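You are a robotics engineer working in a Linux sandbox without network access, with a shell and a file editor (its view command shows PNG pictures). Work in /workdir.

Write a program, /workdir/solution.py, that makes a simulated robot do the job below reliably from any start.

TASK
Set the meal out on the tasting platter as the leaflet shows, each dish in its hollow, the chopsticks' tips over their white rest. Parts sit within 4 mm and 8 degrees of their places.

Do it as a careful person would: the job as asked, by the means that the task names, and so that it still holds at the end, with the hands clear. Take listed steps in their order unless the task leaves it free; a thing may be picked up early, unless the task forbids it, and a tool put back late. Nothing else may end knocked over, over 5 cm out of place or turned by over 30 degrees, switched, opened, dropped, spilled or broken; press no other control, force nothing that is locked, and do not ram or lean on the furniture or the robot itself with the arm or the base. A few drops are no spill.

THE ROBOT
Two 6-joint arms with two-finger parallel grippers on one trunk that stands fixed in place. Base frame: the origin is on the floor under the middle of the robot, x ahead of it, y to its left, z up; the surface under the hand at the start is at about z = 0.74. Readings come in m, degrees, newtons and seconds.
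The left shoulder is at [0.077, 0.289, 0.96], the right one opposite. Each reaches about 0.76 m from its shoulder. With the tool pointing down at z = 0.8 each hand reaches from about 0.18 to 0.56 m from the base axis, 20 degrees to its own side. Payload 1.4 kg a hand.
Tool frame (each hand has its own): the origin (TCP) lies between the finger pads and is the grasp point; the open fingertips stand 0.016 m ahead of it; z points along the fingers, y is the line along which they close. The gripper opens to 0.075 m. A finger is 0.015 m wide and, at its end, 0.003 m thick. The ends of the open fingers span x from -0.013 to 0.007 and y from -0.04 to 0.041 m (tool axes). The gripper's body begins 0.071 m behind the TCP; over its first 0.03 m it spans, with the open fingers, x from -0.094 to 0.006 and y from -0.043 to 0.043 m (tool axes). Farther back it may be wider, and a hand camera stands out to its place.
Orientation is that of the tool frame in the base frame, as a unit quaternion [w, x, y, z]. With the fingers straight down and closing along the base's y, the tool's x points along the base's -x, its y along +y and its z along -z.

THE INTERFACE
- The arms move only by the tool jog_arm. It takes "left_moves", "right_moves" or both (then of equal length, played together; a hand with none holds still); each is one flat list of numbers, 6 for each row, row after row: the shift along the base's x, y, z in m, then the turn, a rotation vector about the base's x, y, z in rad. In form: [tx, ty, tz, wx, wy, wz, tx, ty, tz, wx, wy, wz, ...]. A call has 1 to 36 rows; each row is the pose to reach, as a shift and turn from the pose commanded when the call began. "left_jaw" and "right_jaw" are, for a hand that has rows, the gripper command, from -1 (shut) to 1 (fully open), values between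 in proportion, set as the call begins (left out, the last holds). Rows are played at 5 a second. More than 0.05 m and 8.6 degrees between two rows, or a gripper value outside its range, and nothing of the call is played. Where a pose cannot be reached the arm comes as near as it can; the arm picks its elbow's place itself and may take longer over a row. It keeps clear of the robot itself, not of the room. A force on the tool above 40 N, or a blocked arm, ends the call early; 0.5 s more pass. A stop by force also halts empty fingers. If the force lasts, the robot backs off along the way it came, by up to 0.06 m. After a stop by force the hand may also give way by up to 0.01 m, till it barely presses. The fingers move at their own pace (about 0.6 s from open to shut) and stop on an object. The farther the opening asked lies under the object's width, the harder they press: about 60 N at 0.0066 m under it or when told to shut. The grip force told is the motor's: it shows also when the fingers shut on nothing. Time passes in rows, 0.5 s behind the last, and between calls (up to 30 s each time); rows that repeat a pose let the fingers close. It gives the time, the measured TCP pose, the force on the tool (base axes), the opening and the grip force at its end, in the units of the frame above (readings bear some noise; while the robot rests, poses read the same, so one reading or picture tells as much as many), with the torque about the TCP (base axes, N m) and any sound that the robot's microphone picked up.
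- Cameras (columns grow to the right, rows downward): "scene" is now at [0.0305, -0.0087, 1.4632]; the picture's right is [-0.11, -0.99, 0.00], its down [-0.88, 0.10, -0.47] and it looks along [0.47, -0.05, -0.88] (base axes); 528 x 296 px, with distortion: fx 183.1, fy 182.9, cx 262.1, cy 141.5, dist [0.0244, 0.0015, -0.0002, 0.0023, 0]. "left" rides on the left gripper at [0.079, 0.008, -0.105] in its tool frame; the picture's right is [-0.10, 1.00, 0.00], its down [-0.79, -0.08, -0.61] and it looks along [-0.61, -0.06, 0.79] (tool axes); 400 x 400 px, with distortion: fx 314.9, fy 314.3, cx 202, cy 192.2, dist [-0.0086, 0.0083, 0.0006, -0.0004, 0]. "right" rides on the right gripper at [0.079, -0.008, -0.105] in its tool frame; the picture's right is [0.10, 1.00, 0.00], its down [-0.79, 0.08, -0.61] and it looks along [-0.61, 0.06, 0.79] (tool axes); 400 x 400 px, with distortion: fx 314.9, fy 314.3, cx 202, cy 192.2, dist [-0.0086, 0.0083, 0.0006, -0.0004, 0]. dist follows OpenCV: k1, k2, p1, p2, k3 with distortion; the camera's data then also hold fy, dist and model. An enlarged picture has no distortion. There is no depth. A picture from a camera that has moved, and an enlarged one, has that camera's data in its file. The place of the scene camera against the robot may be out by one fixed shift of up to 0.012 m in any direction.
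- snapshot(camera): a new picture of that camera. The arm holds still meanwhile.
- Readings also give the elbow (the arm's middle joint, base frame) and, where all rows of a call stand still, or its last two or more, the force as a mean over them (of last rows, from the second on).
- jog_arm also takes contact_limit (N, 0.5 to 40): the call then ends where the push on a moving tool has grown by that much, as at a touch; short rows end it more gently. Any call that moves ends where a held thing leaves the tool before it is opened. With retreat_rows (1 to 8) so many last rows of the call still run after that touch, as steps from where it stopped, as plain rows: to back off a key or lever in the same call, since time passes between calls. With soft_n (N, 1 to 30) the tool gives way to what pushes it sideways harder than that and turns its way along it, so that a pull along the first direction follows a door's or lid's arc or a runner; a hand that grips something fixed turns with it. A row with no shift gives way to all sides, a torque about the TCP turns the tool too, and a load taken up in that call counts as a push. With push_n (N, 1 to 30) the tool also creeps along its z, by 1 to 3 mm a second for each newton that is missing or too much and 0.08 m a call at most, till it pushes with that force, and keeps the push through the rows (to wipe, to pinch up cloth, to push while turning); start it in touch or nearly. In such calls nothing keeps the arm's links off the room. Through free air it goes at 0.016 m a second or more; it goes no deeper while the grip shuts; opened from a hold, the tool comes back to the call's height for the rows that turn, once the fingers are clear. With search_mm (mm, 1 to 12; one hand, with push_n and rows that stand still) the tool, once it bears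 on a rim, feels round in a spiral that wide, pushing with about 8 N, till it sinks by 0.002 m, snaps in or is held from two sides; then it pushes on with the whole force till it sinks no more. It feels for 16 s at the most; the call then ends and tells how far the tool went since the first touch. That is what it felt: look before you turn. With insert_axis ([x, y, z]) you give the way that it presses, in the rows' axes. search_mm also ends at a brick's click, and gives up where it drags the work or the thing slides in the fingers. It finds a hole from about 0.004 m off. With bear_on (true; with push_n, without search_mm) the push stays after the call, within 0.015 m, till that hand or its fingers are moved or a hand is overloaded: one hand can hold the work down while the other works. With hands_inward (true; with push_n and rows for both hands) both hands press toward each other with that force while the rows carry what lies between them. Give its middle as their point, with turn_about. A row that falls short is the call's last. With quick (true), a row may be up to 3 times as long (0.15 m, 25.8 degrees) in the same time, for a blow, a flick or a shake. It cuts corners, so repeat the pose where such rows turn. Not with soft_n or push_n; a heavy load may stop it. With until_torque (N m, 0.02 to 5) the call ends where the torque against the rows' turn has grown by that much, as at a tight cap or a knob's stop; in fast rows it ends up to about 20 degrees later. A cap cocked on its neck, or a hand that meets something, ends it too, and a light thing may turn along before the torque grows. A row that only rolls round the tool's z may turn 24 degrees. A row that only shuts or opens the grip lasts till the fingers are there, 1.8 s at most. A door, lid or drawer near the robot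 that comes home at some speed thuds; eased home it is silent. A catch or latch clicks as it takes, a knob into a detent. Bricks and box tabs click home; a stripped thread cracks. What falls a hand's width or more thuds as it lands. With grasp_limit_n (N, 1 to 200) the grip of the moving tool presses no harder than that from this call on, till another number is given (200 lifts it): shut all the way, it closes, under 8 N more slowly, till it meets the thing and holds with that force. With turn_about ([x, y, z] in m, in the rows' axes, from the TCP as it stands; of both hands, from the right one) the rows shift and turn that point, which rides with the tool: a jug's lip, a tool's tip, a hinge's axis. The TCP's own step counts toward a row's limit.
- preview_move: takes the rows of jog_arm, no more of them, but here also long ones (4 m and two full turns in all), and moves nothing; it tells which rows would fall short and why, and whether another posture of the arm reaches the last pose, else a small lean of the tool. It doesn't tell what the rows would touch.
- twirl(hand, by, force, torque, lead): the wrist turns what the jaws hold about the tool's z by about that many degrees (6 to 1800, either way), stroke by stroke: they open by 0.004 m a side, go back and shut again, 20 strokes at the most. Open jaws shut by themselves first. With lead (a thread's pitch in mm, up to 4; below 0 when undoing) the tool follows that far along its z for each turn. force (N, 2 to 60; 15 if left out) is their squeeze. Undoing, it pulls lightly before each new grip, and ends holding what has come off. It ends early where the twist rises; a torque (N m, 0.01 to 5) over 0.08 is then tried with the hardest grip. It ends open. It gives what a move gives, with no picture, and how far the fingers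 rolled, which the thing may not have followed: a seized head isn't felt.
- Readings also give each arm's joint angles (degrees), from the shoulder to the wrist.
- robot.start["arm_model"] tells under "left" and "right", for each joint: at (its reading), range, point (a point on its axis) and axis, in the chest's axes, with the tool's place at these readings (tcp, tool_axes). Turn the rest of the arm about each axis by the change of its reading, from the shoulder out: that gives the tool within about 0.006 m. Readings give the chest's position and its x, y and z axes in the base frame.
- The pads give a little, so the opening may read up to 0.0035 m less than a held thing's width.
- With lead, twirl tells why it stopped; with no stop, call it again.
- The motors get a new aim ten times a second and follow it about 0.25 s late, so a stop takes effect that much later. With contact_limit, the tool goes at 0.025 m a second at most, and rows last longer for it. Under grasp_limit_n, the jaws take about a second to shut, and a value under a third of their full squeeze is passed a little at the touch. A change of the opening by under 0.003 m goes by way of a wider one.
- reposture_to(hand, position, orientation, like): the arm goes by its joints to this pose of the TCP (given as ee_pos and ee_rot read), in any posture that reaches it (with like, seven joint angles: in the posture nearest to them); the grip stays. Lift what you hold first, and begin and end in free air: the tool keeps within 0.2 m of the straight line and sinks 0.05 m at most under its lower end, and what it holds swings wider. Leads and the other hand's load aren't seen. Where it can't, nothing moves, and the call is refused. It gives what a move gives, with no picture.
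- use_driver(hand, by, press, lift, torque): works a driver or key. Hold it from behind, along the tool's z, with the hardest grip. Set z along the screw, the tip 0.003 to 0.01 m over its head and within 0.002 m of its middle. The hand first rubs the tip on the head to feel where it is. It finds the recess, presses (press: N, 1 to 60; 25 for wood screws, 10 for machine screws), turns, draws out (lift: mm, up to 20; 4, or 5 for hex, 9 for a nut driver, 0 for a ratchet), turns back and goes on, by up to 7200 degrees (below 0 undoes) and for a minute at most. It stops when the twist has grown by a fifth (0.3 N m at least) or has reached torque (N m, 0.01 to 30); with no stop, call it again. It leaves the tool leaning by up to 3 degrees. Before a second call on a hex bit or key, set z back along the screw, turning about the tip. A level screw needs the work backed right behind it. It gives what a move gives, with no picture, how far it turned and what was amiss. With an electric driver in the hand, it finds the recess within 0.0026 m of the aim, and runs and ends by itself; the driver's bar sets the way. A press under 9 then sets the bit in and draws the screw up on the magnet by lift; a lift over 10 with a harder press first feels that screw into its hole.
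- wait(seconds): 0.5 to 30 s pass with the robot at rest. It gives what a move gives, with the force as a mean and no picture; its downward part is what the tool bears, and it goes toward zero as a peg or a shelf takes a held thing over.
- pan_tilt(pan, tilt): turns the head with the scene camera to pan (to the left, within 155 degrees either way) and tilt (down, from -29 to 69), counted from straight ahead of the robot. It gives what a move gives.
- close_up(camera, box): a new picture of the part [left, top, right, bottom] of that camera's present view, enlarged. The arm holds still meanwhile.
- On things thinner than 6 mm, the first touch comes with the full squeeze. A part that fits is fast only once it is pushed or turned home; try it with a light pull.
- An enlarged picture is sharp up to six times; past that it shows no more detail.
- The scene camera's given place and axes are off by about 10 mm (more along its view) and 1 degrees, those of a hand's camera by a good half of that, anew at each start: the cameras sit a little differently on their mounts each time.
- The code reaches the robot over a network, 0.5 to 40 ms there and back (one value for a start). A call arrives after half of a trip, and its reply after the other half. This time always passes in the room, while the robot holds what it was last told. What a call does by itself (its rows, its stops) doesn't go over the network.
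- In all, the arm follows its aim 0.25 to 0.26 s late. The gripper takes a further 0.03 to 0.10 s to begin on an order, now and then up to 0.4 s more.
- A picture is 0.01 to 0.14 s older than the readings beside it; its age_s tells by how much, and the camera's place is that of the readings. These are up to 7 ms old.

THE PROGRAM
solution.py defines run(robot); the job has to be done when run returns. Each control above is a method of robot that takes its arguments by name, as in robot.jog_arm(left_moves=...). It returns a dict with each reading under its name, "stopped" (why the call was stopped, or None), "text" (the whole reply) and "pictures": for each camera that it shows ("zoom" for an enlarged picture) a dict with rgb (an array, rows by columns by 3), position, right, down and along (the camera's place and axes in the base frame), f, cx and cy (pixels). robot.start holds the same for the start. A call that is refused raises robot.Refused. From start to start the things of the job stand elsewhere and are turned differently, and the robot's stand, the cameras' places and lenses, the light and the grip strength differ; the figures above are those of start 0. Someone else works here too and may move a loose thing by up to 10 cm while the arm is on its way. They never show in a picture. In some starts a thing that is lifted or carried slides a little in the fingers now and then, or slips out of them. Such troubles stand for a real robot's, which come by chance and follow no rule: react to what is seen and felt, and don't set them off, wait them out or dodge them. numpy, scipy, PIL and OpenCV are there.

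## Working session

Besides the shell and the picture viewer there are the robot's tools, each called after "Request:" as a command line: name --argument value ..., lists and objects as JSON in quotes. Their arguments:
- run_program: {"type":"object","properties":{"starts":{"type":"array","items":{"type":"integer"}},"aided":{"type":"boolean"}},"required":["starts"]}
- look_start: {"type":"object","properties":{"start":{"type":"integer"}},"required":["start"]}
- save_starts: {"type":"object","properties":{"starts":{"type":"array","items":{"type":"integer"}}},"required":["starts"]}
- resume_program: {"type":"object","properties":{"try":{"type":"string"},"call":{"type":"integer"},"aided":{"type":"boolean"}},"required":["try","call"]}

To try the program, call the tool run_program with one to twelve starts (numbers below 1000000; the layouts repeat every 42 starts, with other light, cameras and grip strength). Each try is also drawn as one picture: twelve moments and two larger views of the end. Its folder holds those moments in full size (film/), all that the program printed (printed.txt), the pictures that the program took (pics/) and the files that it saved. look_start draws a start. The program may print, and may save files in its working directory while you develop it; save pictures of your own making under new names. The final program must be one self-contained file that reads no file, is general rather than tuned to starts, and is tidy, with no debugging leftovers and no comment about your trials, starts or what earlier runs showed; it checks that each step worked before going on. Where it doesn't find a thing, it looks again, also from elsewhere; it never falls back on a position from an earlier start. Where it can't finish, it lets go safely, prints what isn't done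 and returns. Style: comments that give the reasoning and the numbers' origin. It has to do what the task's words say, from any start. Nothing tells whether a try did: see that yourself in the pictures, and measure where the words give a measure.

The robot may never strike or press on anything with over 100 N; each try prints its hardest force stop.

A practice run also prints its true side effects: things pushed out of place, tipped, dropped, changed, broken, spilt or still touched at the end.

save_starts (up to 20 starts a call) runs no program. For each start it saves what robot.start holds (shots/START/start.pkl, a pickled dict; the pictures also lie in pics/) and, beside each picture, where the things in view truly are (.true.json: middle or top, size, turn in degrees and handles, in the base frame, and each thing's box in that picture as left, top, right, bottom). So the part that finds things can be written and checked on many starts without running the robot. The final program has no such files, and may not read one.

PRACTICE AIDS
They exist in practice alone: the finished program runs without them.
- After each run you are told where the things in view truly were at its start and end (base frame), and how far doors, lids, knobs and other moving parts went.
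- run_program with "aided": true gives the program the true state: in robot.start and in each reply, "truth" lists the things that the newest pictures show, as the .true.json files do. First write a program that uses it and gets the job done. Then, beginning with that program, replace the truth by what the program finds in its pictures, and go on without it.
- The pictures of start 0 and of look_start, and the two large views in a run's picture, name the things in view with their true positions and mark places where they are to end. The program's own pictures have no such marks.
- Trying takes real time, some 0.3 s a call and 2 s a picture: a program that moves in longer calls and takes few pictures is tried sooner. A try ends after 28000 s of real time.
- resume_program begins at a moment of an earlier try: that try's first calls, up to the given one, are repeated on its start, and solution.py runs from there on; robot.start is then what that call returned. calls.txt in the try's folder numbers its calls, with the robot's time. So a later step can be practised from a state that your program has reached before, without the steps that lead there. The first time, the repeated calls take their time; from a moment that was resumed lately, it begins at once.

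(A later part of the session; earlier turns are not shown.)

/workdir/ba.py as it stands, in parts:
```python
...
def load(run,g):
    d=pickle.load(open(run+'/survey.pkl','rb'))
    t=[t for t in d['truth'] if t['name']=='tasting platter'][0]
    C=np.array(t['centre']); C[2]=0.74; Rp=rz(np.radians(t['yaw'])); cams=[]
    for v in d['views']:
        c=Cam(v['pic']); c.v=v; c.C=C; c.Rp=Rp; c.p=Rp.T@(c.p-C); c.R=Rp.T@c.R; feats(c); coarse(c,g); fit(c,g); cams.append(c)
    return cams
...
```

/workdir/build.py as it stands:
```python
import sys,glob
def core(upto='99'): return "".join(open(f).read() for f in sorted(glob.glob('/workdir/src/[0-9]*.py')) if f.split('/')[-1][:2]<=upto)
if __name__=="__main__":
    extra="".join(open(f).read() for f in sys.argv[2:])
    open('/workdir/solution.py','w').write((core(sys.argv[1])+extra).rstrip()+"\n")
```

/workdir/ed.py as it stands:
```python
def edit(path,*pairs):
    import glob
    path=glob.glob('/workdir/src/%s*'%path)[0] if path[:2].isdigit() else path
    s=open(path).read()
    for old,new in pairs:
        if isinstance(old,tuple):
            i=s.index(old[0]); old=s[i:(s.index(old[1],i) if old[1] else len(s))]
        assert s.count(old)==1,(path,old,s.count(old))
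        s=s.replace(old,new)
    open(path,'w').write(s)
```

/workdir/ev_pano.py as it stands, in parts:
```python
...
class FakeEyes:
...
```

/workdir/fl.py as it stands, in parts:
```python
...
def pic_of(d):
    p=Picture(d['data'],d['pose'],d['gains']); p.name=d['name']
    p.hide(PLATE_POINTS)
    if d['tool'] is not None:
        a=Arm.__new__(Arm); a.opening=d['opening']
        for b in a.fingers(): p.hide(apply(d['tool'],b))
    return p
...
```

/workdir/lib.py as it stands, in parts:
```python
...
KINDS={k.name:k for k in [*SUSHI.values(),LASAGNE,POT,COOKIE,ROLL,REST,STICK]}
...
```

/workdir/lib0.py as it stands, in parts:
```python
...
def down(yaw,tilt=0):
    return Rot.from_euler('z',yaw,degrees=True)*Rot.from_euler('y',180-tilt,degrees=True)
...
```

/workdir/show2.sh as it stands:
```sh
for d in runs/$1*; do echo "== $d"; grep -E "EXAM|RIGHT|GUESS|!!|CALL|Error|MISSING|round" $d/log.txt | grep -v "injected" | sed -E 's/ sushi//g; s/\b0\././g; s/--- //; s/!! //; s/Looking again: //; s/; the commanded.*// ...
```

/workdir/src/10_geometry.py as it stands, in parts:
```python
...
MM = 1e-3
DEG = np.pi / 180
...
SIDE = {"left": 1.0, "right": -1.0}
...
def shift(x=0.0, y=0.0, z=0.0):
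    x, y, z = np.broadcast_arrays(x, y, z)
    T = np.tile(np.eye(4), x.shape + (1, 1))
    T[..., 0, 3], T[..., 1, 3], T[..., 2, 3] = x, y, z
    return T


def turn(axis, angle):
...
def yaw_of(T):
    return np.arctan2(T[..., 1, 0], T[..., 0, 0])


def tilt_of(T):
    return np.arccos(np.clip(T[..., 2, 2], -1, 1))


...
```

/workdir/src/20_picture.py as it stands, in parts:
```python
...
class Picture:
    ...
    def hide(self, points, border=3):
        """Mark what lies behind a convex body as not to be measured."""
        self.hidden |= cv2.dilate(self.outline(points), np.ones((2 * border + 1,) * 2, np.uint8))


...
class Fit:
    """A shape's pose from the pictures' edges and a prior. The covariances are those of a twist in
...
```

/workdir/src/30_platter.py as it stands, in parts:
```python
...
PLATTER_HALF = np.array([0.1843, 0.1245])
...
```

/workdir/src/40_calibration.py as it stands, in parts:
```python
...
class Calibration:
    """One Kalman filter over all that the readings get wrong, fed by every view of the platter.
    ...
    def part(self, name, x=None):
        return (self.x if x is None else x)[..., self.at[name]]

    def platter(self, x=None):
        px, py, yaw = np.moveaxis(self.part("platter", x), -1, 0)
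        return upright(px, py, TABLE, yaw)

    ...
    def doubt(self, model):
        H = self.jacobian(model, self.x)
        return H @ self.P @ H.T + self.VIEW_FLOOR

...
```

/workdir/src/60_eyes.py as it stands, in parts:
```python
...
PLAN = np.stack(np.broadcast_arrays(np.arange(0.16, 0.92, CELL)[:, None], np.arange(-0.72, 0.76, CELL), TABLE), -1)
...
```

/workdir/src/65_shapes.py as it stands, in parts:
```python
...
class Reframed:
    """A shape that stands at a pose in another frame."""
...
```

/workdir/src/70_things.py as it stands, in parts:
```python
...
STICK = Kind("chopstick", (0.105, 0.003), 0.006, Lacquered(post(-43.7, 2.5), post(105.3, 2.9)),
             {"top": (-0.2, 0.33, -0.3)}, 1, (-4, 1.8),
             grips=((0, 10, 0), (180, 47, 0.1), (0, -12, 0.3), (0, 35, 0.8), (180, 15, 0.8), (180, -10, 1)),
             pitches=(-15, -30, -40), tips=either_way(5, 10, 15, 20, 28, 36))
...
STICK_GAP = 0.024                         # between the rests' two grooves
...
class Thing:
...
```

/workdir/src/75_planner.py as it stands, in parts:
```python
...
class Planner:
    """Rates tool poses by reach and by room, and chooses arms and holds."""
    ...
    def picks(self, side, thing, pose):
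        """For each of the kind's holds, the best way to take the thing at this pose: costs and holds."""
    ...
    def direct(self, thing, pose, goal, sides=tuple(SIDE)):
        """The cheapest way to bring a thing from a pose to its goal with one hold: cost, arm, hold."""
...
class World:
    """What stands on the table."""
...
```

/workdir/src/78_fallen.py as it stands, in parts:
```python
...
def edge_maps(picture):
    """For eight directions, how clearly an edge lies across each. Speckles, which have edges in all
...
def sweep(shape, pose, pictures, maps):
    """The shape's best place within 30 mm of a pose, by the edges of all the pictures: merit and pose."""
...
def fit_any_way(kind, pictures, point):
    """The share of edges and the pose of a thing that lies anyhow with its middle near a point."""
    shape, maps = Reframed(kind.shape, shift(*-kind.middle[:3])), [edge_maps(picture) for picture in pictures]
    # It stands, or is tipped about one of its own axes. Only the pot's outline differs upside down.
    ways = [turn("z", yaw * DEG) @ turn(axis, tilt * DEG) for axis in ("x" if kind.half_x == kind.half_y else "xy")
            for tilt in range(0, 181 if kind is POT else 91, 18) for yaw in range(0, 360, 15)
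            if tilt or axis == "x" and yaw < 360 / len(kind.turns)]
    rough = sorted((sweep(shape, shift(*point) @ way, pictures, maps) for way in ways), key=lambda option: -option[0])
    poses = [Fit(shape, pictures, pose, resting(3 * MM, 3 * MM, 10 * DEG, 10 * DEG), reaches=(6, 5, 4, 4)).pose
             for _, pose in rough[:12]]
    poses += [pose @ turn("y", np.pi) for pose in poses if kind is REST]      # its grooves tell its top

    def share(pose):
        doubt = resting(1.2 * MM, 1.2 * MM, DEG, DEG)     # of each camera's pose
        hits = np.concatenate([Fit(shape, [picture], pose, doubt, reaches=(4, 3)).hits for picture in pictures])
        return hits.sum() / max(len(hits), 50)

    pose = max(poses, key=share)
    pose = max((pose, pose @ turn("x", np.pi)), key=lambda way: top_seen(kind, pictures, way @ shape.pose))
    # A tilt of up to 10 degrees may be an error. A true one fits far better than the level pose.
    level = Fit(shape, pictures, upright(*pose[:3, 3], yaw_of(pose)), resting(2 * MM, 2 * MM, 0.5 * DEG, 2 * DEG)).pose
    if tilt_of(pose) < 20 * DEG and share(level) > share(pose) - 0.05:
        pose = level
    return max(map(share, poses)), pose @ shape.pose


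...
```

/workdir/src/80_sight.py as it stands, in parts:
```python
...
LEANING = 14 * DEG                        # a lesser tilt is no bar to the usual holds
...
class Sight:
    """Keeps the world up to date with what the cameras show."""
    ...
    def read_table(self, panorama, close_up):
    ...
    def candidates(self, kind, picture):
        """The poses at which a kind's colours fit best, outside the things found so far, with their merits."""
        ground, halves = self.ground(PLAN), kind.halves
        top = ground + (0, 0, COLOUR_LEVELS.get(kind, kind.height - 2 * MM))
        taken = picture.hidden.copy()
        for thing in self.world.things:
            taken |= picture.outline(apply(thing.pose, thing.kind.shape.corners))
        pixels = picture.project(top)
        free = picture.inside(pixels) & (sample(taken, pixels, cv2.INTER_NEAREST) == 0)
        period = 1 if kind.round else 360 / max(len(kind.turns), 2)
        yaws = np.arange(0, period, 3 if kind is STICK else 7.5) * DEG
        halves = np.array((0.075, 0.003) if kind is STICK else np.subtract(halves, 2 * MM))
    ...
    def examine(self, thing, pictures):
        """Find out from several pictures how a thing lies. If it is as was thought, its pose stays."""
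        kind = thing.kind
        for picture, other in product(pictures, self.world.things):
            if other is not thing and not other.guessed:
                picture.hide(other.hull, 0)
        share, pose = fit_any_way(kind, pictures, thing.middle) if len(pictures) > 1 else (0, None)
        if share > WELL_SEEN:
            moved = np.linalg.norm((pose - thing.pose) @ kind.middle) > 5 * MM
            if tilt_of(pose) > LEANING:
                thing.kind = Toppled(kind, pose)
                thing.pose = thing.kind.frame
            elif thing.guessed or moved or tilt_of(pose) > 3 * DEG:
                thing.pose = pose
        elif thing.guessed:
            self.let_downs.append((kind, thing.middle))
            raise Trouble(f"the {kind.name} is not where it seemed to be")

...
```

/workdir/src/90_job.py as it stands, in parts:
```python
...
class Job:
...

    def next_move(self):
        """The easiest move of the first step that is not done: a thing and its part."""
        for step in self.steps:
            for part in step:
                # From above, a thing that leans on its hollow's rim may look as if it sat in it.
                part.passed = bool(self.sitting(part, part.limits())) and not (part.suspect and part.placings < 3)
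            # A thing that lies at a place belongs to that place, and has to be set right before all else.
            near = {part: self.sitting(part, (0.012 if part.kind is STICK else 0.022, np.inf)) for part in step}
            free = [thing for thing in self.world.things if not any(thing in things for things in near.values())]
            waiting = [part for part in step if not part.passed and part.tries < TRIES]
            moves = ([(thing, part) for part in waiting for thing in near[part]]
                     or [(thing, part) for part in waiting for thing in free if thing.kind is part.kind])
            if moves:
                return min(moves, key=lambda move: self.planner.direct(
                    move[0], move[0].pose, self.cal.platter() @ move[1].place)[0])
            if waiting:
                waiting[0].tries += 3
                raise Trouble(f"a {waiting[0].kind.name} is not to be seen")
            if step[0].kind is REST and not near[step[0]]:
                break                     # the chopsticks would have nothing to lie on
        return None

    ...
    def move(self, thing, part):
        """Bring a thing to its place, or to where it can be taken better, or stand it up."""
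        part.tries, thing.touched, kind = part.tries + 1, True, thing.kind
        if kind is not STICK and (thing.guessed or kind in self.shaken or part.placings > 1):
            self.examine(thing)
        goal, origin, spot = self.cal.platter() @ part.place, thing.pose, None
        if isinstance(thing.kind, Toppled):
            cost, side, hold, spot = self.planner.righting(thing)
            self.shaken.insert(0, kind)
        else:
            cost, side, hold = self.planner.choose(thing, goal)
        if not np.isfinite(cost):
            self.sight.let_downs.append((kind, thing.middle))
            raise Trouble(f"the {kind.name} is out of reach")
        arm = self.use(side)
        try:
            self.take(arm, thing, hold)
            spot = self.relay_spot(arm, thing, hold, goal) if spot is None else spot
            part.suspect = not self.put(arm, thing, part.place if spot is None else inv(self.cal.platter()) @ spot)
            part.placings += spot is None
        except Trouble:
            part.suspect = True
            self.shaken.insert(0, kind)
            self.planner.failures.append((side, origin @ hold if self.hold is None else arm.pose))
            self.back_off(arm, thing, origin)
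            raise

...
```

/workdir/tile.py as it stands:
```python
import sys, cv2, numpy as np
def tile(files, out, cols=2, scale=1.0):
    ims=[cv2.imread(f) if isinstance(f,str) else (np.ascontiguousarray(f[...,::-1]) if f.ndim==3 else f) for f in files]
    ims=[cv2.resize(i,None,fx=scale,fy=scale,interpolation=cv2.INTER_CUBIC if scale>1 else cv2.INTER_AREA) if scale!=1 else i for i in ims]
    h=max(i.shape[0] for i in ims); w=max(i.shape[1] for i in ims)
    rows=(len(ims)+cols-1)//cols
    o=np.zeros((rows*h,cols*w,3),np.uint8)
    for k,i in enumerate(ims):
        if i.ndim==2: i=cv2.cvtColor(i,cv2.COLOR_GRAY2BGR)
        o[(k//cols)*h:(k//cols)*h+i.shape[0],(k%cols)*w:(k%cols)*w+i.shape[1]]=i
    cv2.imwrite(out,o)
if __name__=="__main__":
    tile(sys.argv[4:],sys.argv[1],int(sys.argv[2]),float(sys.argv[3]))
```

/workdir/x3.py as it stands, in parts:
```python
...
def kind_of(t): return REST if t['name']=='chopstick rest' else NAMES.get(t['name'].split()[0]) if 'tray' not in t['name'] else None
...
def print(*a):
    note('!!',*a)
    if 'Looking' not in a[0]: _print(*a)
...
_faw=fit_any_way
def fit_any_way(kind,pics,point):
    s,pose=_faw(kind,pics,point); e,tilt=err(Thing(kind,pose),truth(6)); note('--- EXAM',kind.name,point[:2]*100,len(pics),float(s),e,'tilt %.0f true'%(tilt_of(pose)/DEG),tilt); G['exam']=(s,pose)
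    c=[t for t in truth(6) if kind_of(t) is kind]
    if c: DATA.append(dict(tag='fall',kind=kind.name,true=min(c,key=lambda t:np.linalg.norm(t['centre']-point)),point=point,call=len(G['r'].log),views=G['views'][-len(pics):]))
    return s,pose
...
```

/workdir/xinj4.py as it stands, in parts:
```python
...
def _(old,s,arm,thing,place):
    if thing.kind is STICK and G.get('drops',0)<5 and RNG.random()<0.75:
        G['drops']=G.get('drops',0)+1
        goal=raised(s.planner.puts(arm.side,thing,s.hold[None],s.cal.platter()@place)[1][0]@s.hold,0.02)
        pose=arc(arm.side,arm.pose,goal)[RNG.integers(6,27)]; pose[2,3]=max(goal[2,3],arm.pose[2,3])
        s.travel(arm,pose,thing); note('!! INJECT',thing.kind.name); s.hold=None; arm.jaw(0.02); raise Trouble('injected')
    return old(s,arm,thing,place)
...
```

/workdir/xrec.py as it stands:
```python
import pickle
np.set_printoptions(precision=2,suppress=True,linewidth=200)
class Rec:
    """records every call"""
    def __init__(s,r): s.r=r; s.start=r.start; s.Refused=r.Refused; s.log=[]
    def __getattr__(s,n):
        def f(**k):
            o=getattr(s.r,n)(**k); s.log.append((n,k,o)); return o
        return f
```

View /workdir/my/t1.png

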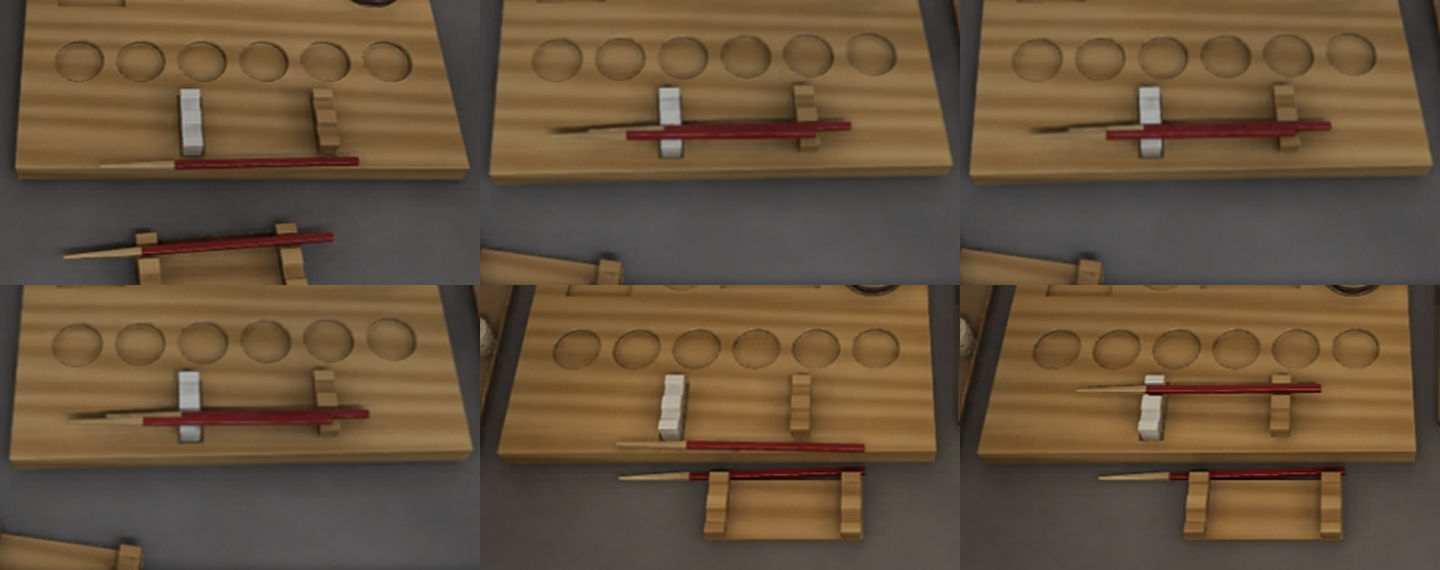

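```bash
cd /workdir; cp -r src src_bak6; cat > /tmp/e2.py <<'E'
from ed import edit
edit('80',('''        ground, halves = self.ground(PLAN), kind.halves
''','''        # A step in the ground leaves a strip of the picture out, in which a chopstick could hide.
        ground, halves = PLAN if kind is STICK else self.ground(PLAN), kind.halves
'''),("fit_any_way(kind, pictures, thing.middle) if","fit_any_way(thing, pictures) if"),("            if tilt_of(pose) > LEANING:","            if tilt_of(pose) > LEANING and kind is not STICK:"))
edit('78',(('''def fit_any_way(''','''    poses = [Fit(shape'''),'''def postures(thing):
    """It stands, or is tipped about one of its own axes. Only the pot's outline differs upside down.
    Of a chopstick, only the slope is in doubt."""
    kind = thing.kind
    if kind is STICK:
        return [turn("z", yaw_of(thing.pose) + yaw * DEG) @ turn("y", slope * DEG)
                for yaw in range(-8, 9, 2) for slope in range(-15, 16, 3)]
    return [turn("z", yaw * DEG) @ turn(axis, tilt * DEG) for axis in ("x" if kind.half_x == kind.half_y else "xy")
            for tilt in range(0, 181 if kind is POT else 91, 18) for yaw in range(0, 360, 15)
            if tilt or axis == "x" and yaw < 360 / len(kind.turns)]


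def fit_any_way(thing, pictures):
    """The share of edges and the pose of a thing that lies anyhow near where it was thought to be."""
    kind, middle = thing.kind, shift(*thing.middle)
    shape, maps = Reframed(kind.shape, shift(*-kind.middle[:3])), [edge_maps(picture) for picture in pictures]
    rough = sorted((sweep(shape, middle @ way, pictures, maps) for way in postures(thing)), key=lambda pair: -pair[0])
'''))
edit('90',('''        if kind is not STICK and (thing.guessed or kind in self.shaken or part.placings > 1):''','''        if thing.guessed or kind in self.shaken or part.placings > 1:'''),
('''                return min(moves, key=lambda move: self.planner.direct(
                    move[0], move[0].pose, self.cal.platter() @ move[1].place)[0])
''','''                return min(moves, key=lambda move: self.effort(*move))
'''),('''    def next_move(self):
''','''    def effort(self, thing, part):
        """The far groove is filled first, so that no chopstick is carried over the other."""
        goal = self.cal.platter() @ part.place
        far = np.linalg.norm((goal - self.sight.holder)[:2, 3]) * (thing.kind is STICK)
        return self.planner.direct(thing, thing.pose, goal)[0] - 3 * far / STICK_GAP

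    def next_move(self):
'''))
edit('x3.py',('''def fit_any_way(kind,pics,point):
    s,pose=_faw(kind,pics,point);''','''def fit_any_way(thing,pics):
    kind,point=thing.kind,thing.middle; s,pose=_faw(thing,pics);'''))
E
PYTHONPATH=. python3 /tmp/e2.py; cat > t30.py <<'E'
from ev_pano import *
for f in sorted(glob.glob(sys.argv[1]+'/data.pkl')):
    D=[d for d in pickle.load(open(f,'rb')) if d['tag'] in('pano','close')]; last=None; out=[]
    for d,c in zip(D[4::2],D[5::2]):
        T=[t for t in d['truth'] if kind_of(t) is STICK]; key=np.array([t['centre'] for t in T])
        if last is not None and key.shape==last.shape and np.abs(key-last).max()<0.004: continue
        last=key; pl=[t for t in d['truth'] if t['name']=='tasting platter'][0]; off=np.r_[d['platter'][:2,3]-pl['centre'][:2],0]
        ey=FakeEyes(d['platter'],d['gains']); w=World(ey.cal); s=Sight(ey,w); s.read_table(pic_of(d),pic_of(c)); S=[x for x in w.things if x.kind is STICK]
        E=[min(((x.middle-t['centre']-off)*1e3 for x in S),key=np.linalg.norm,default=np.full(3,99)).round() for t in T]
        out.append(f"{d['call']}:"+'M'*(2-len(S))+''.join(str(e) for e in E if np.abs(e).max()>3))
    print(f.split('/')[1],*out)
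E
python3 t30.py 'runs/04[789]*'
```

```text
047_start2 61: 446: 478: 503: 553:
047_start3 62: 337: 365:[12. 13.  0.][ 1.  0. -4.] 397: 422:
047_start5 61: 360: 387: 414:
047_start6 61: 450: 477:
048_start150 61: 622: 649:
048_start152 61: 590: 617:
048_start156 62: 449: 479:
049_start10 61: 330: 357: 382:M[-6. 31.  0.][ 1.  1. -4.]
049_start12 61: 288:[-7. -2. 18.] 313:[-8. -3. 18.] 386:[-8. -2. 18.][ 1.  1. -4.] 410:[-8. -2. 18.][ 1.  1. -4.] 459:[-8. -2. 18.]
049_start7 62: 359: 419:
049_start9 61: 363: 389:[  8.   1. -15.] 414:[ 1. -1. -4.] 438: 520:
```

```bash
cd /workdir; cat > t32.py <<'E'
from lib import *
for run in ('049_start12','049_start7','049_start10'):
    d=[d for d in load(run) if d['tag']=='pano'][-1]
    cal=Calibration(); cal.x=d['calx']; w=World(cal); w.fixtures=d['fixtures']; w.things=[Thing(KINDS[n],p) for n,p in d['things'] if n!='chopstick']; pl=Planner(cal,w)
    out=[]
    for gap in (3,5,7,9,11,14,18,24,30,36,44):
        th=Thing(STICK,d['platter']@shift(0.01,-PLATTER_HALF[1]-gap*MM))
        out.append('%d:%.0f'%(gap,min(pl.picks(s,th,th.pose)[0].min() for s in SIDE)))
    print(run,*out)
E
python3 t32.py
```

```text
049_start12 3:inf 5:inf 7:inf 9:inf 11:inf 14:26 18:19 24:17 30:17 36:17 44:17
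049_start7 3:inf 5:inf 7:inf 9:inf 11:20 14:7 18:5 24:5 30:5 36:6 44:6
049_start10 3:inf 5:inf 7:inf 9:inf 11:20 14:7 18:5 24:5 30:5 36:5 44:5
```

```bash
cd /workdir; sed -i 's/^TOPPLE=.*/TOPPLE=()/; s/RNG.integers(6,27)/RNG.integers(4,24)/; s/RNG.random()<0.75:/RNG.random()<(0.9 if (inv(s.cal.platter())@arm.pose)[1,3]<-0.12 or (inv(s.cal.platter())@arm.pose)[1,3]>0 else 0):/' xinj4.py; python3 build.py 90 xrec.py x3.py xinj4.py; python3 -c "import solution"
```

```text
(no output)
```

Request:
run_program --starts '[5,7,9,26]' --aided true

```text
start 5: the program ran to its end; ended at 1677 s after 876 calls; force stops 0; side effects: none; picture: runs/050_start5/film.png
truly, at the start (base frame, m): tasting platter middle [0.501, 0.004, 0.76], turned -91.0 degrees; cucumber sushi piece middle [0.44, 0.43, 0.752], turned 73.0 degrees; sesame sushi piece middle [0.599, 0.234, 0.752], turned 20.0 degrees; sesame sushi piece middle [0.367, 0.41, 0.752], turned 177.0 degrees; cucumber sushi piece middle [0.294, 0.226, 0.752], turned 81.0 degrees; lasagne square middle [0.271, -0.4, 0.758], turned 60.0 degrees; peanut sauce pot middle [0.531, -0.349, 0.76], turned -166.0 degrees; mint summer roll middle [0.685, -0.265, 0.758], turned -125.0 degrees; small cookie sandwich middle [0.262, -0.23, 0.757], turned -16.0 degrees; chopstick rest middle [0.257, -0.09, 0.751], turned 160.0 degrees; red chopstick middle [0.277, 0.062, 0.761], turned -69.0 degrees; red chopstick middle [0.299, 0.07, 0.761], turned -69.0 degrees; chopstick holder middle [0.294, 0.052, 0.751], turned -69.0 degrees; sushi tray middle [0.45, 0.31, 0.745], turned -90.0 degrees; takeaway tray middle [0.45, -0.325, 0.745], turned -90.0 degrees
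truly, at the end (base frame, m): tasting platter middle [0.501, 0.004, 0.76], turned -91.0 degrees; nori sushi piece middle [0.638, 0.314, 0.752], turned 56.0 degrees; cucumber sushi piece middle [0.44, 0.43, 0.752], turned 73.0 degrees; sesame sushi piece middle [0.599, 0.234, 0.752], turned 20.0 degrees; sesame sushi piece middle [0.367, 0.41, 0.752], turned 177.0 degrees; nori sushi piece middle [0.501, 0.273, 0.756], turned -68.0 degrees; cucumber sushi piece middle [0.294, 0.226, 0.752], turned 81.0 degrees; lasagne square middle [0.271, -0.4, 0.758], turned 60.0 degrees; peanut sauce pot middle [0.531, -0.349, 0.76], turned -166.0 degrees; mint summer roll middle [0.685, -0.265, 0.758], turned -125.0 degrees; small cookie sandwich middle [0.262, -0.23, 0.757], turned -16.0 degrees; chopstick rest middle [0.416, 0.046, 0.77], turned -91.0 degrees; red chopstick middle [0.404, 0.005, 0.78], turned -91.0 degrees; red chopstick middle [0.372, 0.03, 0.743], turned -91.0 degrees; sushi tray middle [0.45, 0.31, 0.745], turned -90.0 degrees; takeaway tray middle [0.45, -0.325, 0.745], turned -90.0 degrees
Not done: chopstick

start 7: the program ran to its end; ended at 307 s after 215 calls; force stops 0; side effects: none; picture: runs/050_start7/film.png
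truly, at the start (base frame, m): tasting platter middle [0.512, -0.106, 0.76], turned -90.0 degrees; nori sushi piece middle [0.459, 0.174, 0.756], turned 130.0 degrees; cucumber sushi piece middle [0.427, 0.343, 0.752], turned 68.0 degrees; sesame sushi piece middle [0.498, 0.372, 0.752], turned 37.0 degrees; sesame sushi piece middle [0.328, 0.152, 0.752], turned -111.0 degrees; nori sushi piece middle [0.339, 0.303, 0.752], turned 131.0 degrees; cucumber sushi piece middle [0.744, 0.231, 0.752], turned -87.0 degrees; lasagne square middle [0.354, -0.474, 0.762], turned -97.0 degrees; mint summer roll middle [0.487, -0.406, 0.762], turned -10.0 degrees; small cookie sandwich middle [0.387, -0.399, 0.761], turned -8.0 degrees; chopstick rest middle [0.331, -0.244, 0.751], turned -113.0 degrees; red chopstick middle [0.299, -0.071, 0.761], turned -85.0 degrees; red chopstick middle [0.322, -0.069, 0.761], turned -85.0 degrees; chopstick holder middle [0.312, -0.085, 0.751], turned -85.0 degrees; sushi tray middle [0.5, 0.21, 0.745], turned -90.0 degrees; takeaway tray middle [0.433, -0.442, 0.745], turned -100.0 degrees
truly, at the end (base frame, m): tasting platter middle [0.512, -0.106, 0.76], turned -90.0 degrees; nori sushi piece middle [0.459, 0.174, 0.756], turned 130.0 degrees; cucumber sushi piece middle [0.427, 0.343, 0.752], turned 68.0 degrees; sesame sushi piece middle [0.498, 0.372, 0.752], turned 37.0 degrees; sesame sushi piece middle [0.328, 0.152, 0.752], turned -111.0 degrees; nori sushi piece middle [0.339, 0.303, 0.752], turned 131.0 degrees; cucumber sushi piece middle [0.744, 0.231, 0.752], turned -87.0 degrees; lasagne square middle [0.354, -0.474, 0.762], turned -97.0 degrees; peanut sauce pot middle [0.62, -0.362, 0.756], turned -67.0 degrees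; mint summer roll middle [0.487, -0.406, 0.762], turned -10.0 degrees; small cookie sandwich middle [0.387, -0.399, 0.761], turned -8.0 degrees; chopstick rest middle [0.426, -0.067, 0.77], turned -90.0 degrees; red chopstick middle [0.439, -0.108, 0.78], turned -90.0 degrees; red chopstick middle [0.414, -0.108, 0.78], turned -90.0 degrees; takeaway tray middle [0.433, -0.442, 0.745], turned -100.0 degrees; sushi tray middle [0.5, 0.21, 0.745], turned -90.0 degrees
The meal is set out.

start 9: the program ran to its end; ended at 1098 s after 643 calls; force stops 0; side effects: none; picture: runs/050_start9/film.png
truly, at the start (base frame, m): tasting platter middle [0.519, -0.077, 0.76], turned 90.0 degrees; nori sushi piece middle [0.411, 0.185, 0.756], turned 156.0 degrees; cucumber sushi piece middle [0.65, 0.195, 0.752], turned -86.0 degrees; sesame sushi piece middle [0.342, 0.201, 0.752], turned 151.0 degrees; sesame sushi piece middle [0.542, 0.398, 0.752], turned 35.0 degrees; nori sushi piece middle [0.444, 0.291, 0.756], turned 120.0 degrees; cucumber sushi piece middle [0.66, 0.258, 0.752], turned 160.0 degrees; lasagne square middle [0.565, -0.351, 0.762], turned 81.0 degrees; peanut sauce pot middle [0.325, -0.368, 0.756], turned 91.0 degrees; mint summer roll middle [0.68, -0.328, 0.758], turned 120.0 degrees; chopstick rest middle [0.305, -0.205, 0.751], turned -35.0 degrees; red chopstick middle [0.296, -0.045, 0.761], turned -84.0 degrees; red chopstick middle [0.319, -0.042, 0.761], turned -84.0 degrees; chopstick holder middle [0.309, -0.058, 0.751], turned -84.0 degrees; sushi tray middle [0.476, 0.243, 0.745], turned -89.0 degrees; takeaway tray middle [0.5, -0.375, 0.745], turned -90.0 degrees
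truly, at the end (base frame, m): tasting platter middle [0.519, -0.077, 0.76], turned 90.0 degrees; nori sushi piece middle [0.411, 0.185, 0.756], turned 156.0 degrees; cucumber sushi piece middle [0.65, 0.195, 0.752], turned -86.0 degrees; sesame sushi piece middle [0.342, 0.201, 0.752], turned 151.0 degrees; sesame sushi piece middle [0.542, 0.398, 0.752], turned 35.0 degrees; nori sushi piece middle [0.444, 0.291, 0.756], turned 120.0 degrees; cucumber sushi piece middle [0.66, 0.258, 0.752], turned 160.0 degrees; lasagne square middle [0.565, -0.351, 0.762], turned 81.0 degrees; peanut sauce pot middle [0.325, -0.368, 0.756], turned 91.0 degrees; mint summer roll middle [0.68, -0.328, 0.758], turned 120.0 degrees; small cookie sandwich middle [0.643, -0.551, 0.757], turned -121.0 degrees; chopstick rest middle [0.604, -0.116, 0.77], turned -90.0 degrees; red chopstick middle [0.592, -0.074, 0.78], turned 90.0 degrees; red chopstick middle [0.616, -0.077, 0.78], turned 91.0 degrees; sushi tray middle [0.476, 0.243, 0.745], turned -89.0 degrees
Not done: chopstick

start 26: the program ran to its end; ended at 872 s after 457 calls; force stops 0; side effects: none; picture: runs/050_start26/film.png
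truly, at the start (base frame, m): tasting platter middle [0.533, -0.053, 0.76], turned -94.0 degrees; nori sushi piece middle [0.344, 0.388, 0.752], turned 34.0 degrees; sesame sushi piece middle [0.607, 0.392, 0.752], turned 10.0 degrees; sesame sushi piece middle [0.354, 0.184, 0.752], turned -16.0 degrees; nori sushi piece middle [0.314, 0.271, 0.752], turned -52.0 degrees; cucumber sushi piece middle [0.481, 0.206, 0.756], turned -14.0 degrees; lasagne square middle [0.517, -0.419, 0.762], turned 39.0 degrees; small cookie sandwich middle [0.435, -0.33, 0.761], turned -90.0 degrees; chopstick rest middle [0.315, -0.346, 0.751], turned 92.0 degrees; red chopstick middle [0.314, 0.043, 0.761], turned -106.0 degrees; red chopstick middle [0.338, 0.037, 0.761], turned -106.0 degrees; chopstick holder middle [0.322, 0.026, 0.751], turned -106.0 degrees; sushi tray middle [0.5, 0.26, 0.745], turned -90.0 degrees; takeaway tray middle [0.5, -0.375, 0.745], turned -90.0 degrees
truly, at the end (base frame, m): tasting platter middle [0.533, -0.053, 0.76], turned -94.0 degrees; nori sushi piece middle [0.344, 0.388, 0.752], turned 34.0 degrees; cucumber sushi piece middle [0.569, 0.288, 0.756], turned 164.0 degrees; sesame sushi piece middle [0.607, 0.392, 0.752], turned 10.0 degrees; sesame sushi piece middle [0.354, 0.184, 0.752], turned -16.0 degrees; nori sushi piece middle [0.314, 0.271, 0.752], turned -52.0 degrees; cucumber sushi piece middle [0.481, 0.206, 0.756], turned -14.0 degrees; lasagne square middle [0.517, -0.419, 0.762], turned 39.0 degrees; peanut sauce pot middle [0.596, -0.528, 0.756], turned 141.0 degrees; mint summer roll middle [0.716, -0.393, 0.758], turned -147.0 degrees; small cookie sandwich middle [0.435, -0.33, 0.761], turned -90.0 degrees;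 chopstick rest middle [0.451, -0.008, 0.77], turned 86.0 degrees; red chopstick middle [0.403, -0.013, 0.743], turned -96.0 degrees; red chopstick middle [0.436, -0.046, 0.78], turned -95.0 degrees; sushi tray middle [0.5, 0.26, 0.745], turned -90.0 degrees
Not done: chopstick
```

```bash
cd /workdir; sh show2.sh 050 1800 | sed 's/chopstick/st/g'
```

```text
== runs/050_start26

100 INJECT st | 113 LANDED (.743, 0) (.761, 0) | 122 EXAM st [34.3 3.6] 4 .97 [.8 2 -1.2] tilt 0 true 0 | 
136 INJECT st | 149 LANDED (.743, 0) (.743, 0) | 158 EXAM st [38.7 1.2] 4 .96 [.6 2.2 -1.4] tilt 0 true 0 | 
171 INJECT st | 184 LANDED (.743, 0) (.78, 90) | 193 EXAM st [44.1 -3.7] 4 .95 [.3 1.4 -2.1] tilt 0 true 90 | 231 EXAM st [40.9 -1.5] 4 .77 [-.3 -.3 -.5] tilt 0 true 0 | 231 the st is out of reach | 252 EXAM st [40.9 -1.5] 4 .78 [-.4 -.2 -.6] tilt 1 true 0 | 252 the st is out of reach | 273 EXAM st [40.9 -1.6] 4 .77 [-.3 -.2 -.3] tilt 0 true 0 | 273 the st is out of reach | 294 EXAM st [40.9 -1.5] 4 .78 [-.3 -.2 -.3] tilt 1 true 0 | 294 the st is out of reach | 306 survey MISSING st | round.. 311 round st [-.9 -11.3 -] | 320 EXAM st [40.7 -2.8] 4 .78 [-.1 1.4 -.3] tilt 1 true 0 | 320 the st is out of reach | 332 survey MISSING st | round.. 337 round st [-40.3 -38.1 -37] | 346 EXAM st [40.1 -8.8] 4 .88 [-39.1 -27.3 -38.2] tilt 1 true 90 | 346 the st is out of reach | 357 survey MISSING st | round.. 362 round st [-40.7 -42.1 -37] | 371 EXAM st [40.1 -9.2] 4 .89 [-39.1 -27 -38.4] tilt 0 true 90 | 371 the st is out of reach | 382 survey MISSING st | round.. 405 round st [-39.5 -28 -37] | 414 EXAM st [40.2 -7.8] 4 .85 [-39.3 -26.6 -38] tilt 0 true 90 | 414 the st is out of reach | 425 survey MISSING st | round.. 430 round st [-.9 -11.2 -] | 439 EXAM st [40.8 -2.8] 4 .77 [-.1 1.4 -.4] tilt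 1 true 0 | 439 the st is out of reach | 451 survey MISSING st | round.. 456 round st [-40.6 -37.8 -37] | 
457 Not done: st | 

== runs/050_start5
67 the white rest is not where it was | 87 EXAM white rest [29 -12.9] 4 .90 [1.1 1.2 -.5] tilt 0 true 0 | 
127 INJECT st | 140 LANDED (.767, 0) (.761, 0) | 149 EXAM st [30 7.3] 4 .86 [1.2 .2 -1.4] tilt 0 true 0 | 160 the fingers did not close on the st | 171 survey MISSING st | round.. 212 EXAM st [32.1 5.1] 4 .86 [1.2 .6 -2] tilt 0 true 0 | 222 the fingers do not get down beside the st | 233 survey MISSING st | round.. 274 EXAM st [32.1 5.1] 4 .84 [1.2 1.2 -1.7] tilt 0 true 0 | 285 the fingers do not get down beside the st | 296 survey MISSING st | round.. 301 round st [-13.8 83.7 -18] | 311 EXAM st [32.1 5.1] 4 .84 [.4 .9 -1.6] tilt 0 true 0 | 321 the fingers did not close on the st | 332 survey MISSING st | round.. 373 EXAM st [30.7 7.6] 4 .79 [.6 .5 -1.8] tilt 1 true 0 | 379 the st is not where it was | 390 survey MISSING st | 399 EXAM st [30.7 7.6] 4 .79 [.5 .6 -1.4] tilt 1 true 0 | 410 the fingers did not close on the st | 421 survey MISSING st | 430 EXAM st [32 5.1] 4 .70 [1.3 .9 -2.2] tilt 0 true 8 | 441 the fingers did not close on the st | 452 survey MISSING st | 461 EXAM st [32.3 5.2] 4 .71 [.8 .8 -1.7] tilt 0 true 0 | 472 the fingers do not get down beside the st | 483 survey MISSING st | 492 EXAM st [33 4.4] 4 .73 [1.1 .2 -2.8] tilt 0 true 0 | 503 the fingers did not close on the st | 514 survey MISSING st | 523 EXAM st [32.7 4] 4 .74 [.7 .4 -1.9] tilt 0 true 84 | 534 the fingers did not close on the st | 545 survey MISSING st | 554 EXAM st [33.1 4.2] 4 .71 [.5 1 -1.8] tilt 0 true 87 | 565 the fingers did not close on the st | 576 survey MISSING st | 585 EXAM st [33.5 4.3] 4 .73 [.9 .5 -1.9] tilt 0 true 90 | 596 th
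785 INJECT st | 798 survey MISSING st | 798 LANDED (.759, 89) (.743, 90) | 807 EXAM st [35.2 5.5] 4 .92 [.4 1.6 -1.6] tilt 10 true 89 | 844 EXAM st [40.2 1.1] 4 .98 [.1 1.2 -1.4] tilt 0 true 90 | 
876 Not done: st | 

== runs/050_start7

132 INJECT st | 145 LANDED (.78, 0) (.743, 0) | 154 EXAM st [36.3 -8] 4 .95 [.7 .2 -1.3] tilt 0 true 0 | 
166 INJECT st | 179 LANDED (.78, 0) (.767, 0) | 188 EXAM st [38.7 -9.2] 4 .96 [.7 .3 -1.6] tilt 0 true 0 | 
215 The meal is set out. | 

== runs/050_start9

99 INJECT st | 112 LANDED (.767, 0) (.761, 0) | 121 EXAM st [32 -3.9] 4 .94 [1.5 .3 -1.6] tilt 0 true 0 | 133 the fingers do not get down beside the st | 153 EXAM st [31.9 -4] 4 .93 [1.1 .6 -1.8] tilt 0 true 0 | 163 the fingers do not get down beside the st | 183 EXAM st [32 -4.2] 4 .93 [1.4 .5 -1.7] tilt 0 true 0 | 
194 INJECT st | 207 LANDED (.743, 90) (.767, 90) | 216 EXAM st [36.9 -.2] 4 .93 [1.5 -.3 -1.5] tilt 0 true 90 | 
228 INJECT st | 241 LANDED (.773, 90) (.767, 90) | 250 EXAM st [44.6 -1.6] 4 1.00 [.5 -.5 -1.4] tilt 0 true 90 | 
261 INJECT st | 274 LANDED (.77, 174) (.767, 90) | 283 EXAM st [47.8 -3.3] 4 .91 [.8 -.4 -1.8] tilt 0 true 90 | 
295 INJECT st | 308 LANDED (.767, 90) (.777, 86) | 317 EXAM st [56.7 -3.9] 4 .94 [.5 -.9 -1.2] tilt 5 true 86 | 354 EXAM st [61.5 -7.8] 4 .99 [1.1 .9 -2.7] tilt 0 true 90 | 397 EXAM st [44.3 .4] 4 .94 [1.3 -1 -1.6] tilt 0 true 90 | 432 EXAM st [60 -1] 4 .97 [-1.1 59.7 -1.8] tilt 0 true 90 | 432 the st is out of reach | 452 EXAM st [60 -1] 4 .97 [-1.1 59.6 -1.7] tilt 0 true 90 | 452 the st is out of reach | 472 EXAM st [60 -1] 4 .97 [-1 60 -1.8] tilt 0 true 90 | 472 the st is out of reach | 492 EXAM st [60 -1] 4 .97 [-.9 60 -1.9] tilt 0 true 90 | 492 the st is out of reach | 512 EXAM st [60 -1] 4 .97 [-1.1 59.8 -1.8] tilt 0 true 90 |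 512 the st is out of reach | 532 EXAM st [60 -1] 4 .97 [-1.1 59.9 -1.8] tilt 0 true 90 | 532 the st is out of reach | 552 EXAM st [60 -1] 4 .97 [-1.2 59.9 -1.6] tilt 0 true 90 | 552 the st is out of reach | 572 EXAM st [60 -1] 4 .97 [-1 59.9 -1.8] tilt 0 true 90 | 572 the st is out of reach | 592 EXAM st [60 -1] 4 .97 [-1.1 59.8 -1.6] tilt 0 true 90 | 592 the st is out of reach | 612 EXAM st [60 -1] 4 .97 [-.9 59.9 -1.9] tilt 0 true 90 | 612 the st is out of reach | 632 EXAM st [60 -1] 4 .97 [-1.1 59.9 -1.7] tilt 0 true 90 | 632 the st is out of reach | 
643 Not done: st | 
```

```bash
cd /workdir && ls && ls src && wc -l src/* && cat build.py && cat show2.sh
```

```text
ba.py
ba2.py
build.py
dbg.py
ed.py
ev_hand.py
ev_pano.py
fake.py
fl.py
kin.py
kin0.py
lib.py
lib0.py
log.txt
mk.py
my
pics
plan_test.py
replay.py
runs
sc.py
shots
show.sh
show2.sh
solution.py
src
src_bak1
src_bak2
src_bak3
src_bak4
src_bak5
src_bak6
st.py
start0
t.py
t10.py
t11.py
t12.py
t13.py
t14.py
t2.py
t20.py
t21.py
t22.py
t23.py
t24.py
t25.py
t26.py
t27.py
t28.py
t29.py
t3.py
t30.py
t31.py
t32.py
t4.py
t5.py
t6.py
t7.py
t8.py
t9.py
tile.py
tune.py
unused.py
us.py
v1.py
v2.py
v3.py
v4.py
vis0.py
x1.py
x2.py
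x3.py
x4.py
x5.py
x6.py
x7.py
x8.py
xcol.py
xinj.py
xinj2.py
xinj3.py
xinj4.py
xrec.py
10_geometry.py
20_picture.py
30_platter.py
40_calibration.py
50_arm.py
60_eyes.py
65_shapes.py
70_things.py
75_planner.py
78_fallen.py
80_sight.py
90_job.py
   171 src/10_geometry.py
   186 src/20_picture.py
    74 src/30_platter.py
   122 src/40_calibration.py
   152 src/50_arm.py
   192 src/60_eyes.py
    95 src/65_shapes.py
   141 src/70_things.py
   204 src/75_planner.py
   130 src/78_fallen.py
   344 src/80_sight.py
   387 src/90_job.py
  2198 total
import sys,glob
def core(upto='99'): return "".join(open(f).read() for f in sorted(glob.glob('/workdir/src/[0-9]*.py')) if f.split('/')[-1][:2]<=upto)
if __name__=="__main__":
    extra="".join(open(f).read() for f in sys.argv[2:])
    open('/workdir/solution.py','w').write((core(sys.argv[1])+extra).rstrip()+"\n")
for d in runs/$1*; do echo "== $d"; grep -E "EXAM|RIGHT|GUESS|!!|CALL|Error|MISSING|round" $d/log.txt | grep -v "injected" | sed -E 's/ sushi//g; s/\b0\././g; s/--- //; s/!! //; s/Looking again: //; s/; the commanded.*//; s/ stopped in row.*hand\)://; s/\.0\b//g; s/(INJECT [a-z ]+).*/\1/' | awk '/INJECT|Not done|meal/{printf "\n"} {printf "%s | ", $0}' | sed -E 's/([0-9]+ round \| )+/round.. /g' | cut -c1-${2:-700}; echo; done
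```

```bash
cd /workdir && diff -r src_bak6 src
```

```text
diff -r src_bak6/78_fallen.py src/78_fallen.py
28,32c28,35
< def fit_any_way(kind, pictures, point):
<     """The share of edges and the pose of a thing that lies anyhow with its middle near a point."""
<     shape, maps = Reframed(kind.shape, shift(*-kind.middle[:3])), [edge_maps(picture) for picture in pictures]
<     # It stands, or is tipped about one of its own axes. Only the pot's outline differs upside down.
<     ways = [turn("z", yaw * DEG) @ turn(axis, tilt * DEG) for axis in ("x" if kind.half_x == kind.half_y else "xy")
---
> def postures(thing):
>     """It stands, or is tipped about one of its own axes. Only the pot's outline differs upside down.
>     Of a chopstick, only the slope is in doubt."""
>     kind = thing.kind
>     if kind is STICK:
>         return [turn("z", yaw_of(thing.pose) + yaw * DEG) @ turn("y", slope * DEG)
>                 for yaw in range(-8, 9, 2) for slope in range(-15, 16, 3)]
>     return [turn("z", yaw * DEG) @ turn(axis, tilt * DEG) for axis in ("x" if kind.half_x == kind.half_y else "xy")
35c38,44
<     rough = sorted((sweep(shape, shift(*point) @ way, pictures, maps) for way in ways), key=lambda option: -option[0])
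---
> 
> 
> def fit_any_way(thing, pictures):
>     """The share of edges and the pose of a thing that lies anyhow near where it was thought to be."""
>     kind, middle = thing.kind, shift(*thing.middle)
>     shape, maps = Reframed(kind.shape, shift(*-kind.middle[:3])), [edge_maps(picture) for picture in pictures]
>     rough = sorted((sweep(shape, middle @ way, pictures, maps) for way in postures(thing)), key=lambda pair: -pair[0])
diff -r src_bak6/80_sight.py src/80_sight.py
203c203,204
<         ground, halves = self.ground(PLAN), kind.halves
---
>         # A step in the ground leaves a strip of the picture out, in which a chopstick could hide.
>         ground, halves = PLAN if kind is STICK else self.ground(PLAN), kind.halves
298c299
<         share, pose = fit_any_way(kind, pictures, thing.middle) if len(pictures) > 1 else (0, None)
---
>         share, pose = fit_any_way(thing, pictures) if len(pictures) > 1 else (0, None)
301c302
<             if tilt_of(pose) > LEANING:
---
>             if tilt_of(pose) > LEANING and kind is not STICK:
diff -r src_bak6/90_job.py src/90_job.py
177a178,183
>     def effort(self, thing, part):
>         """The far groove is filled first, so that no chopstick is carried over the other."""
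>         goal = self.cal.platter() @ part.place
>         far = np.linalg.norm((goal - self.sight.holder)[:2, 3]) * (thing.kind is STICK)
>         return self.planner.direct(thing, thing.pose, goal)[0] - 3 * far / STICK_GAP
> 
191,192c197
<                 return min(moves, key=lambda move: self.planner.direct(
<                     move[0], move[0].pose, self.cal.platter() @ move[1].place)[0])
---
>                 return min(moves, key=lambda move: self.effort(*move))
317c322
<         if kind is not STICK and (thing.guessed or kind in self.shaken or part.placings > 1):
---
>         if thing.guessed or kind in self.shaken or part.placings > 1:
```

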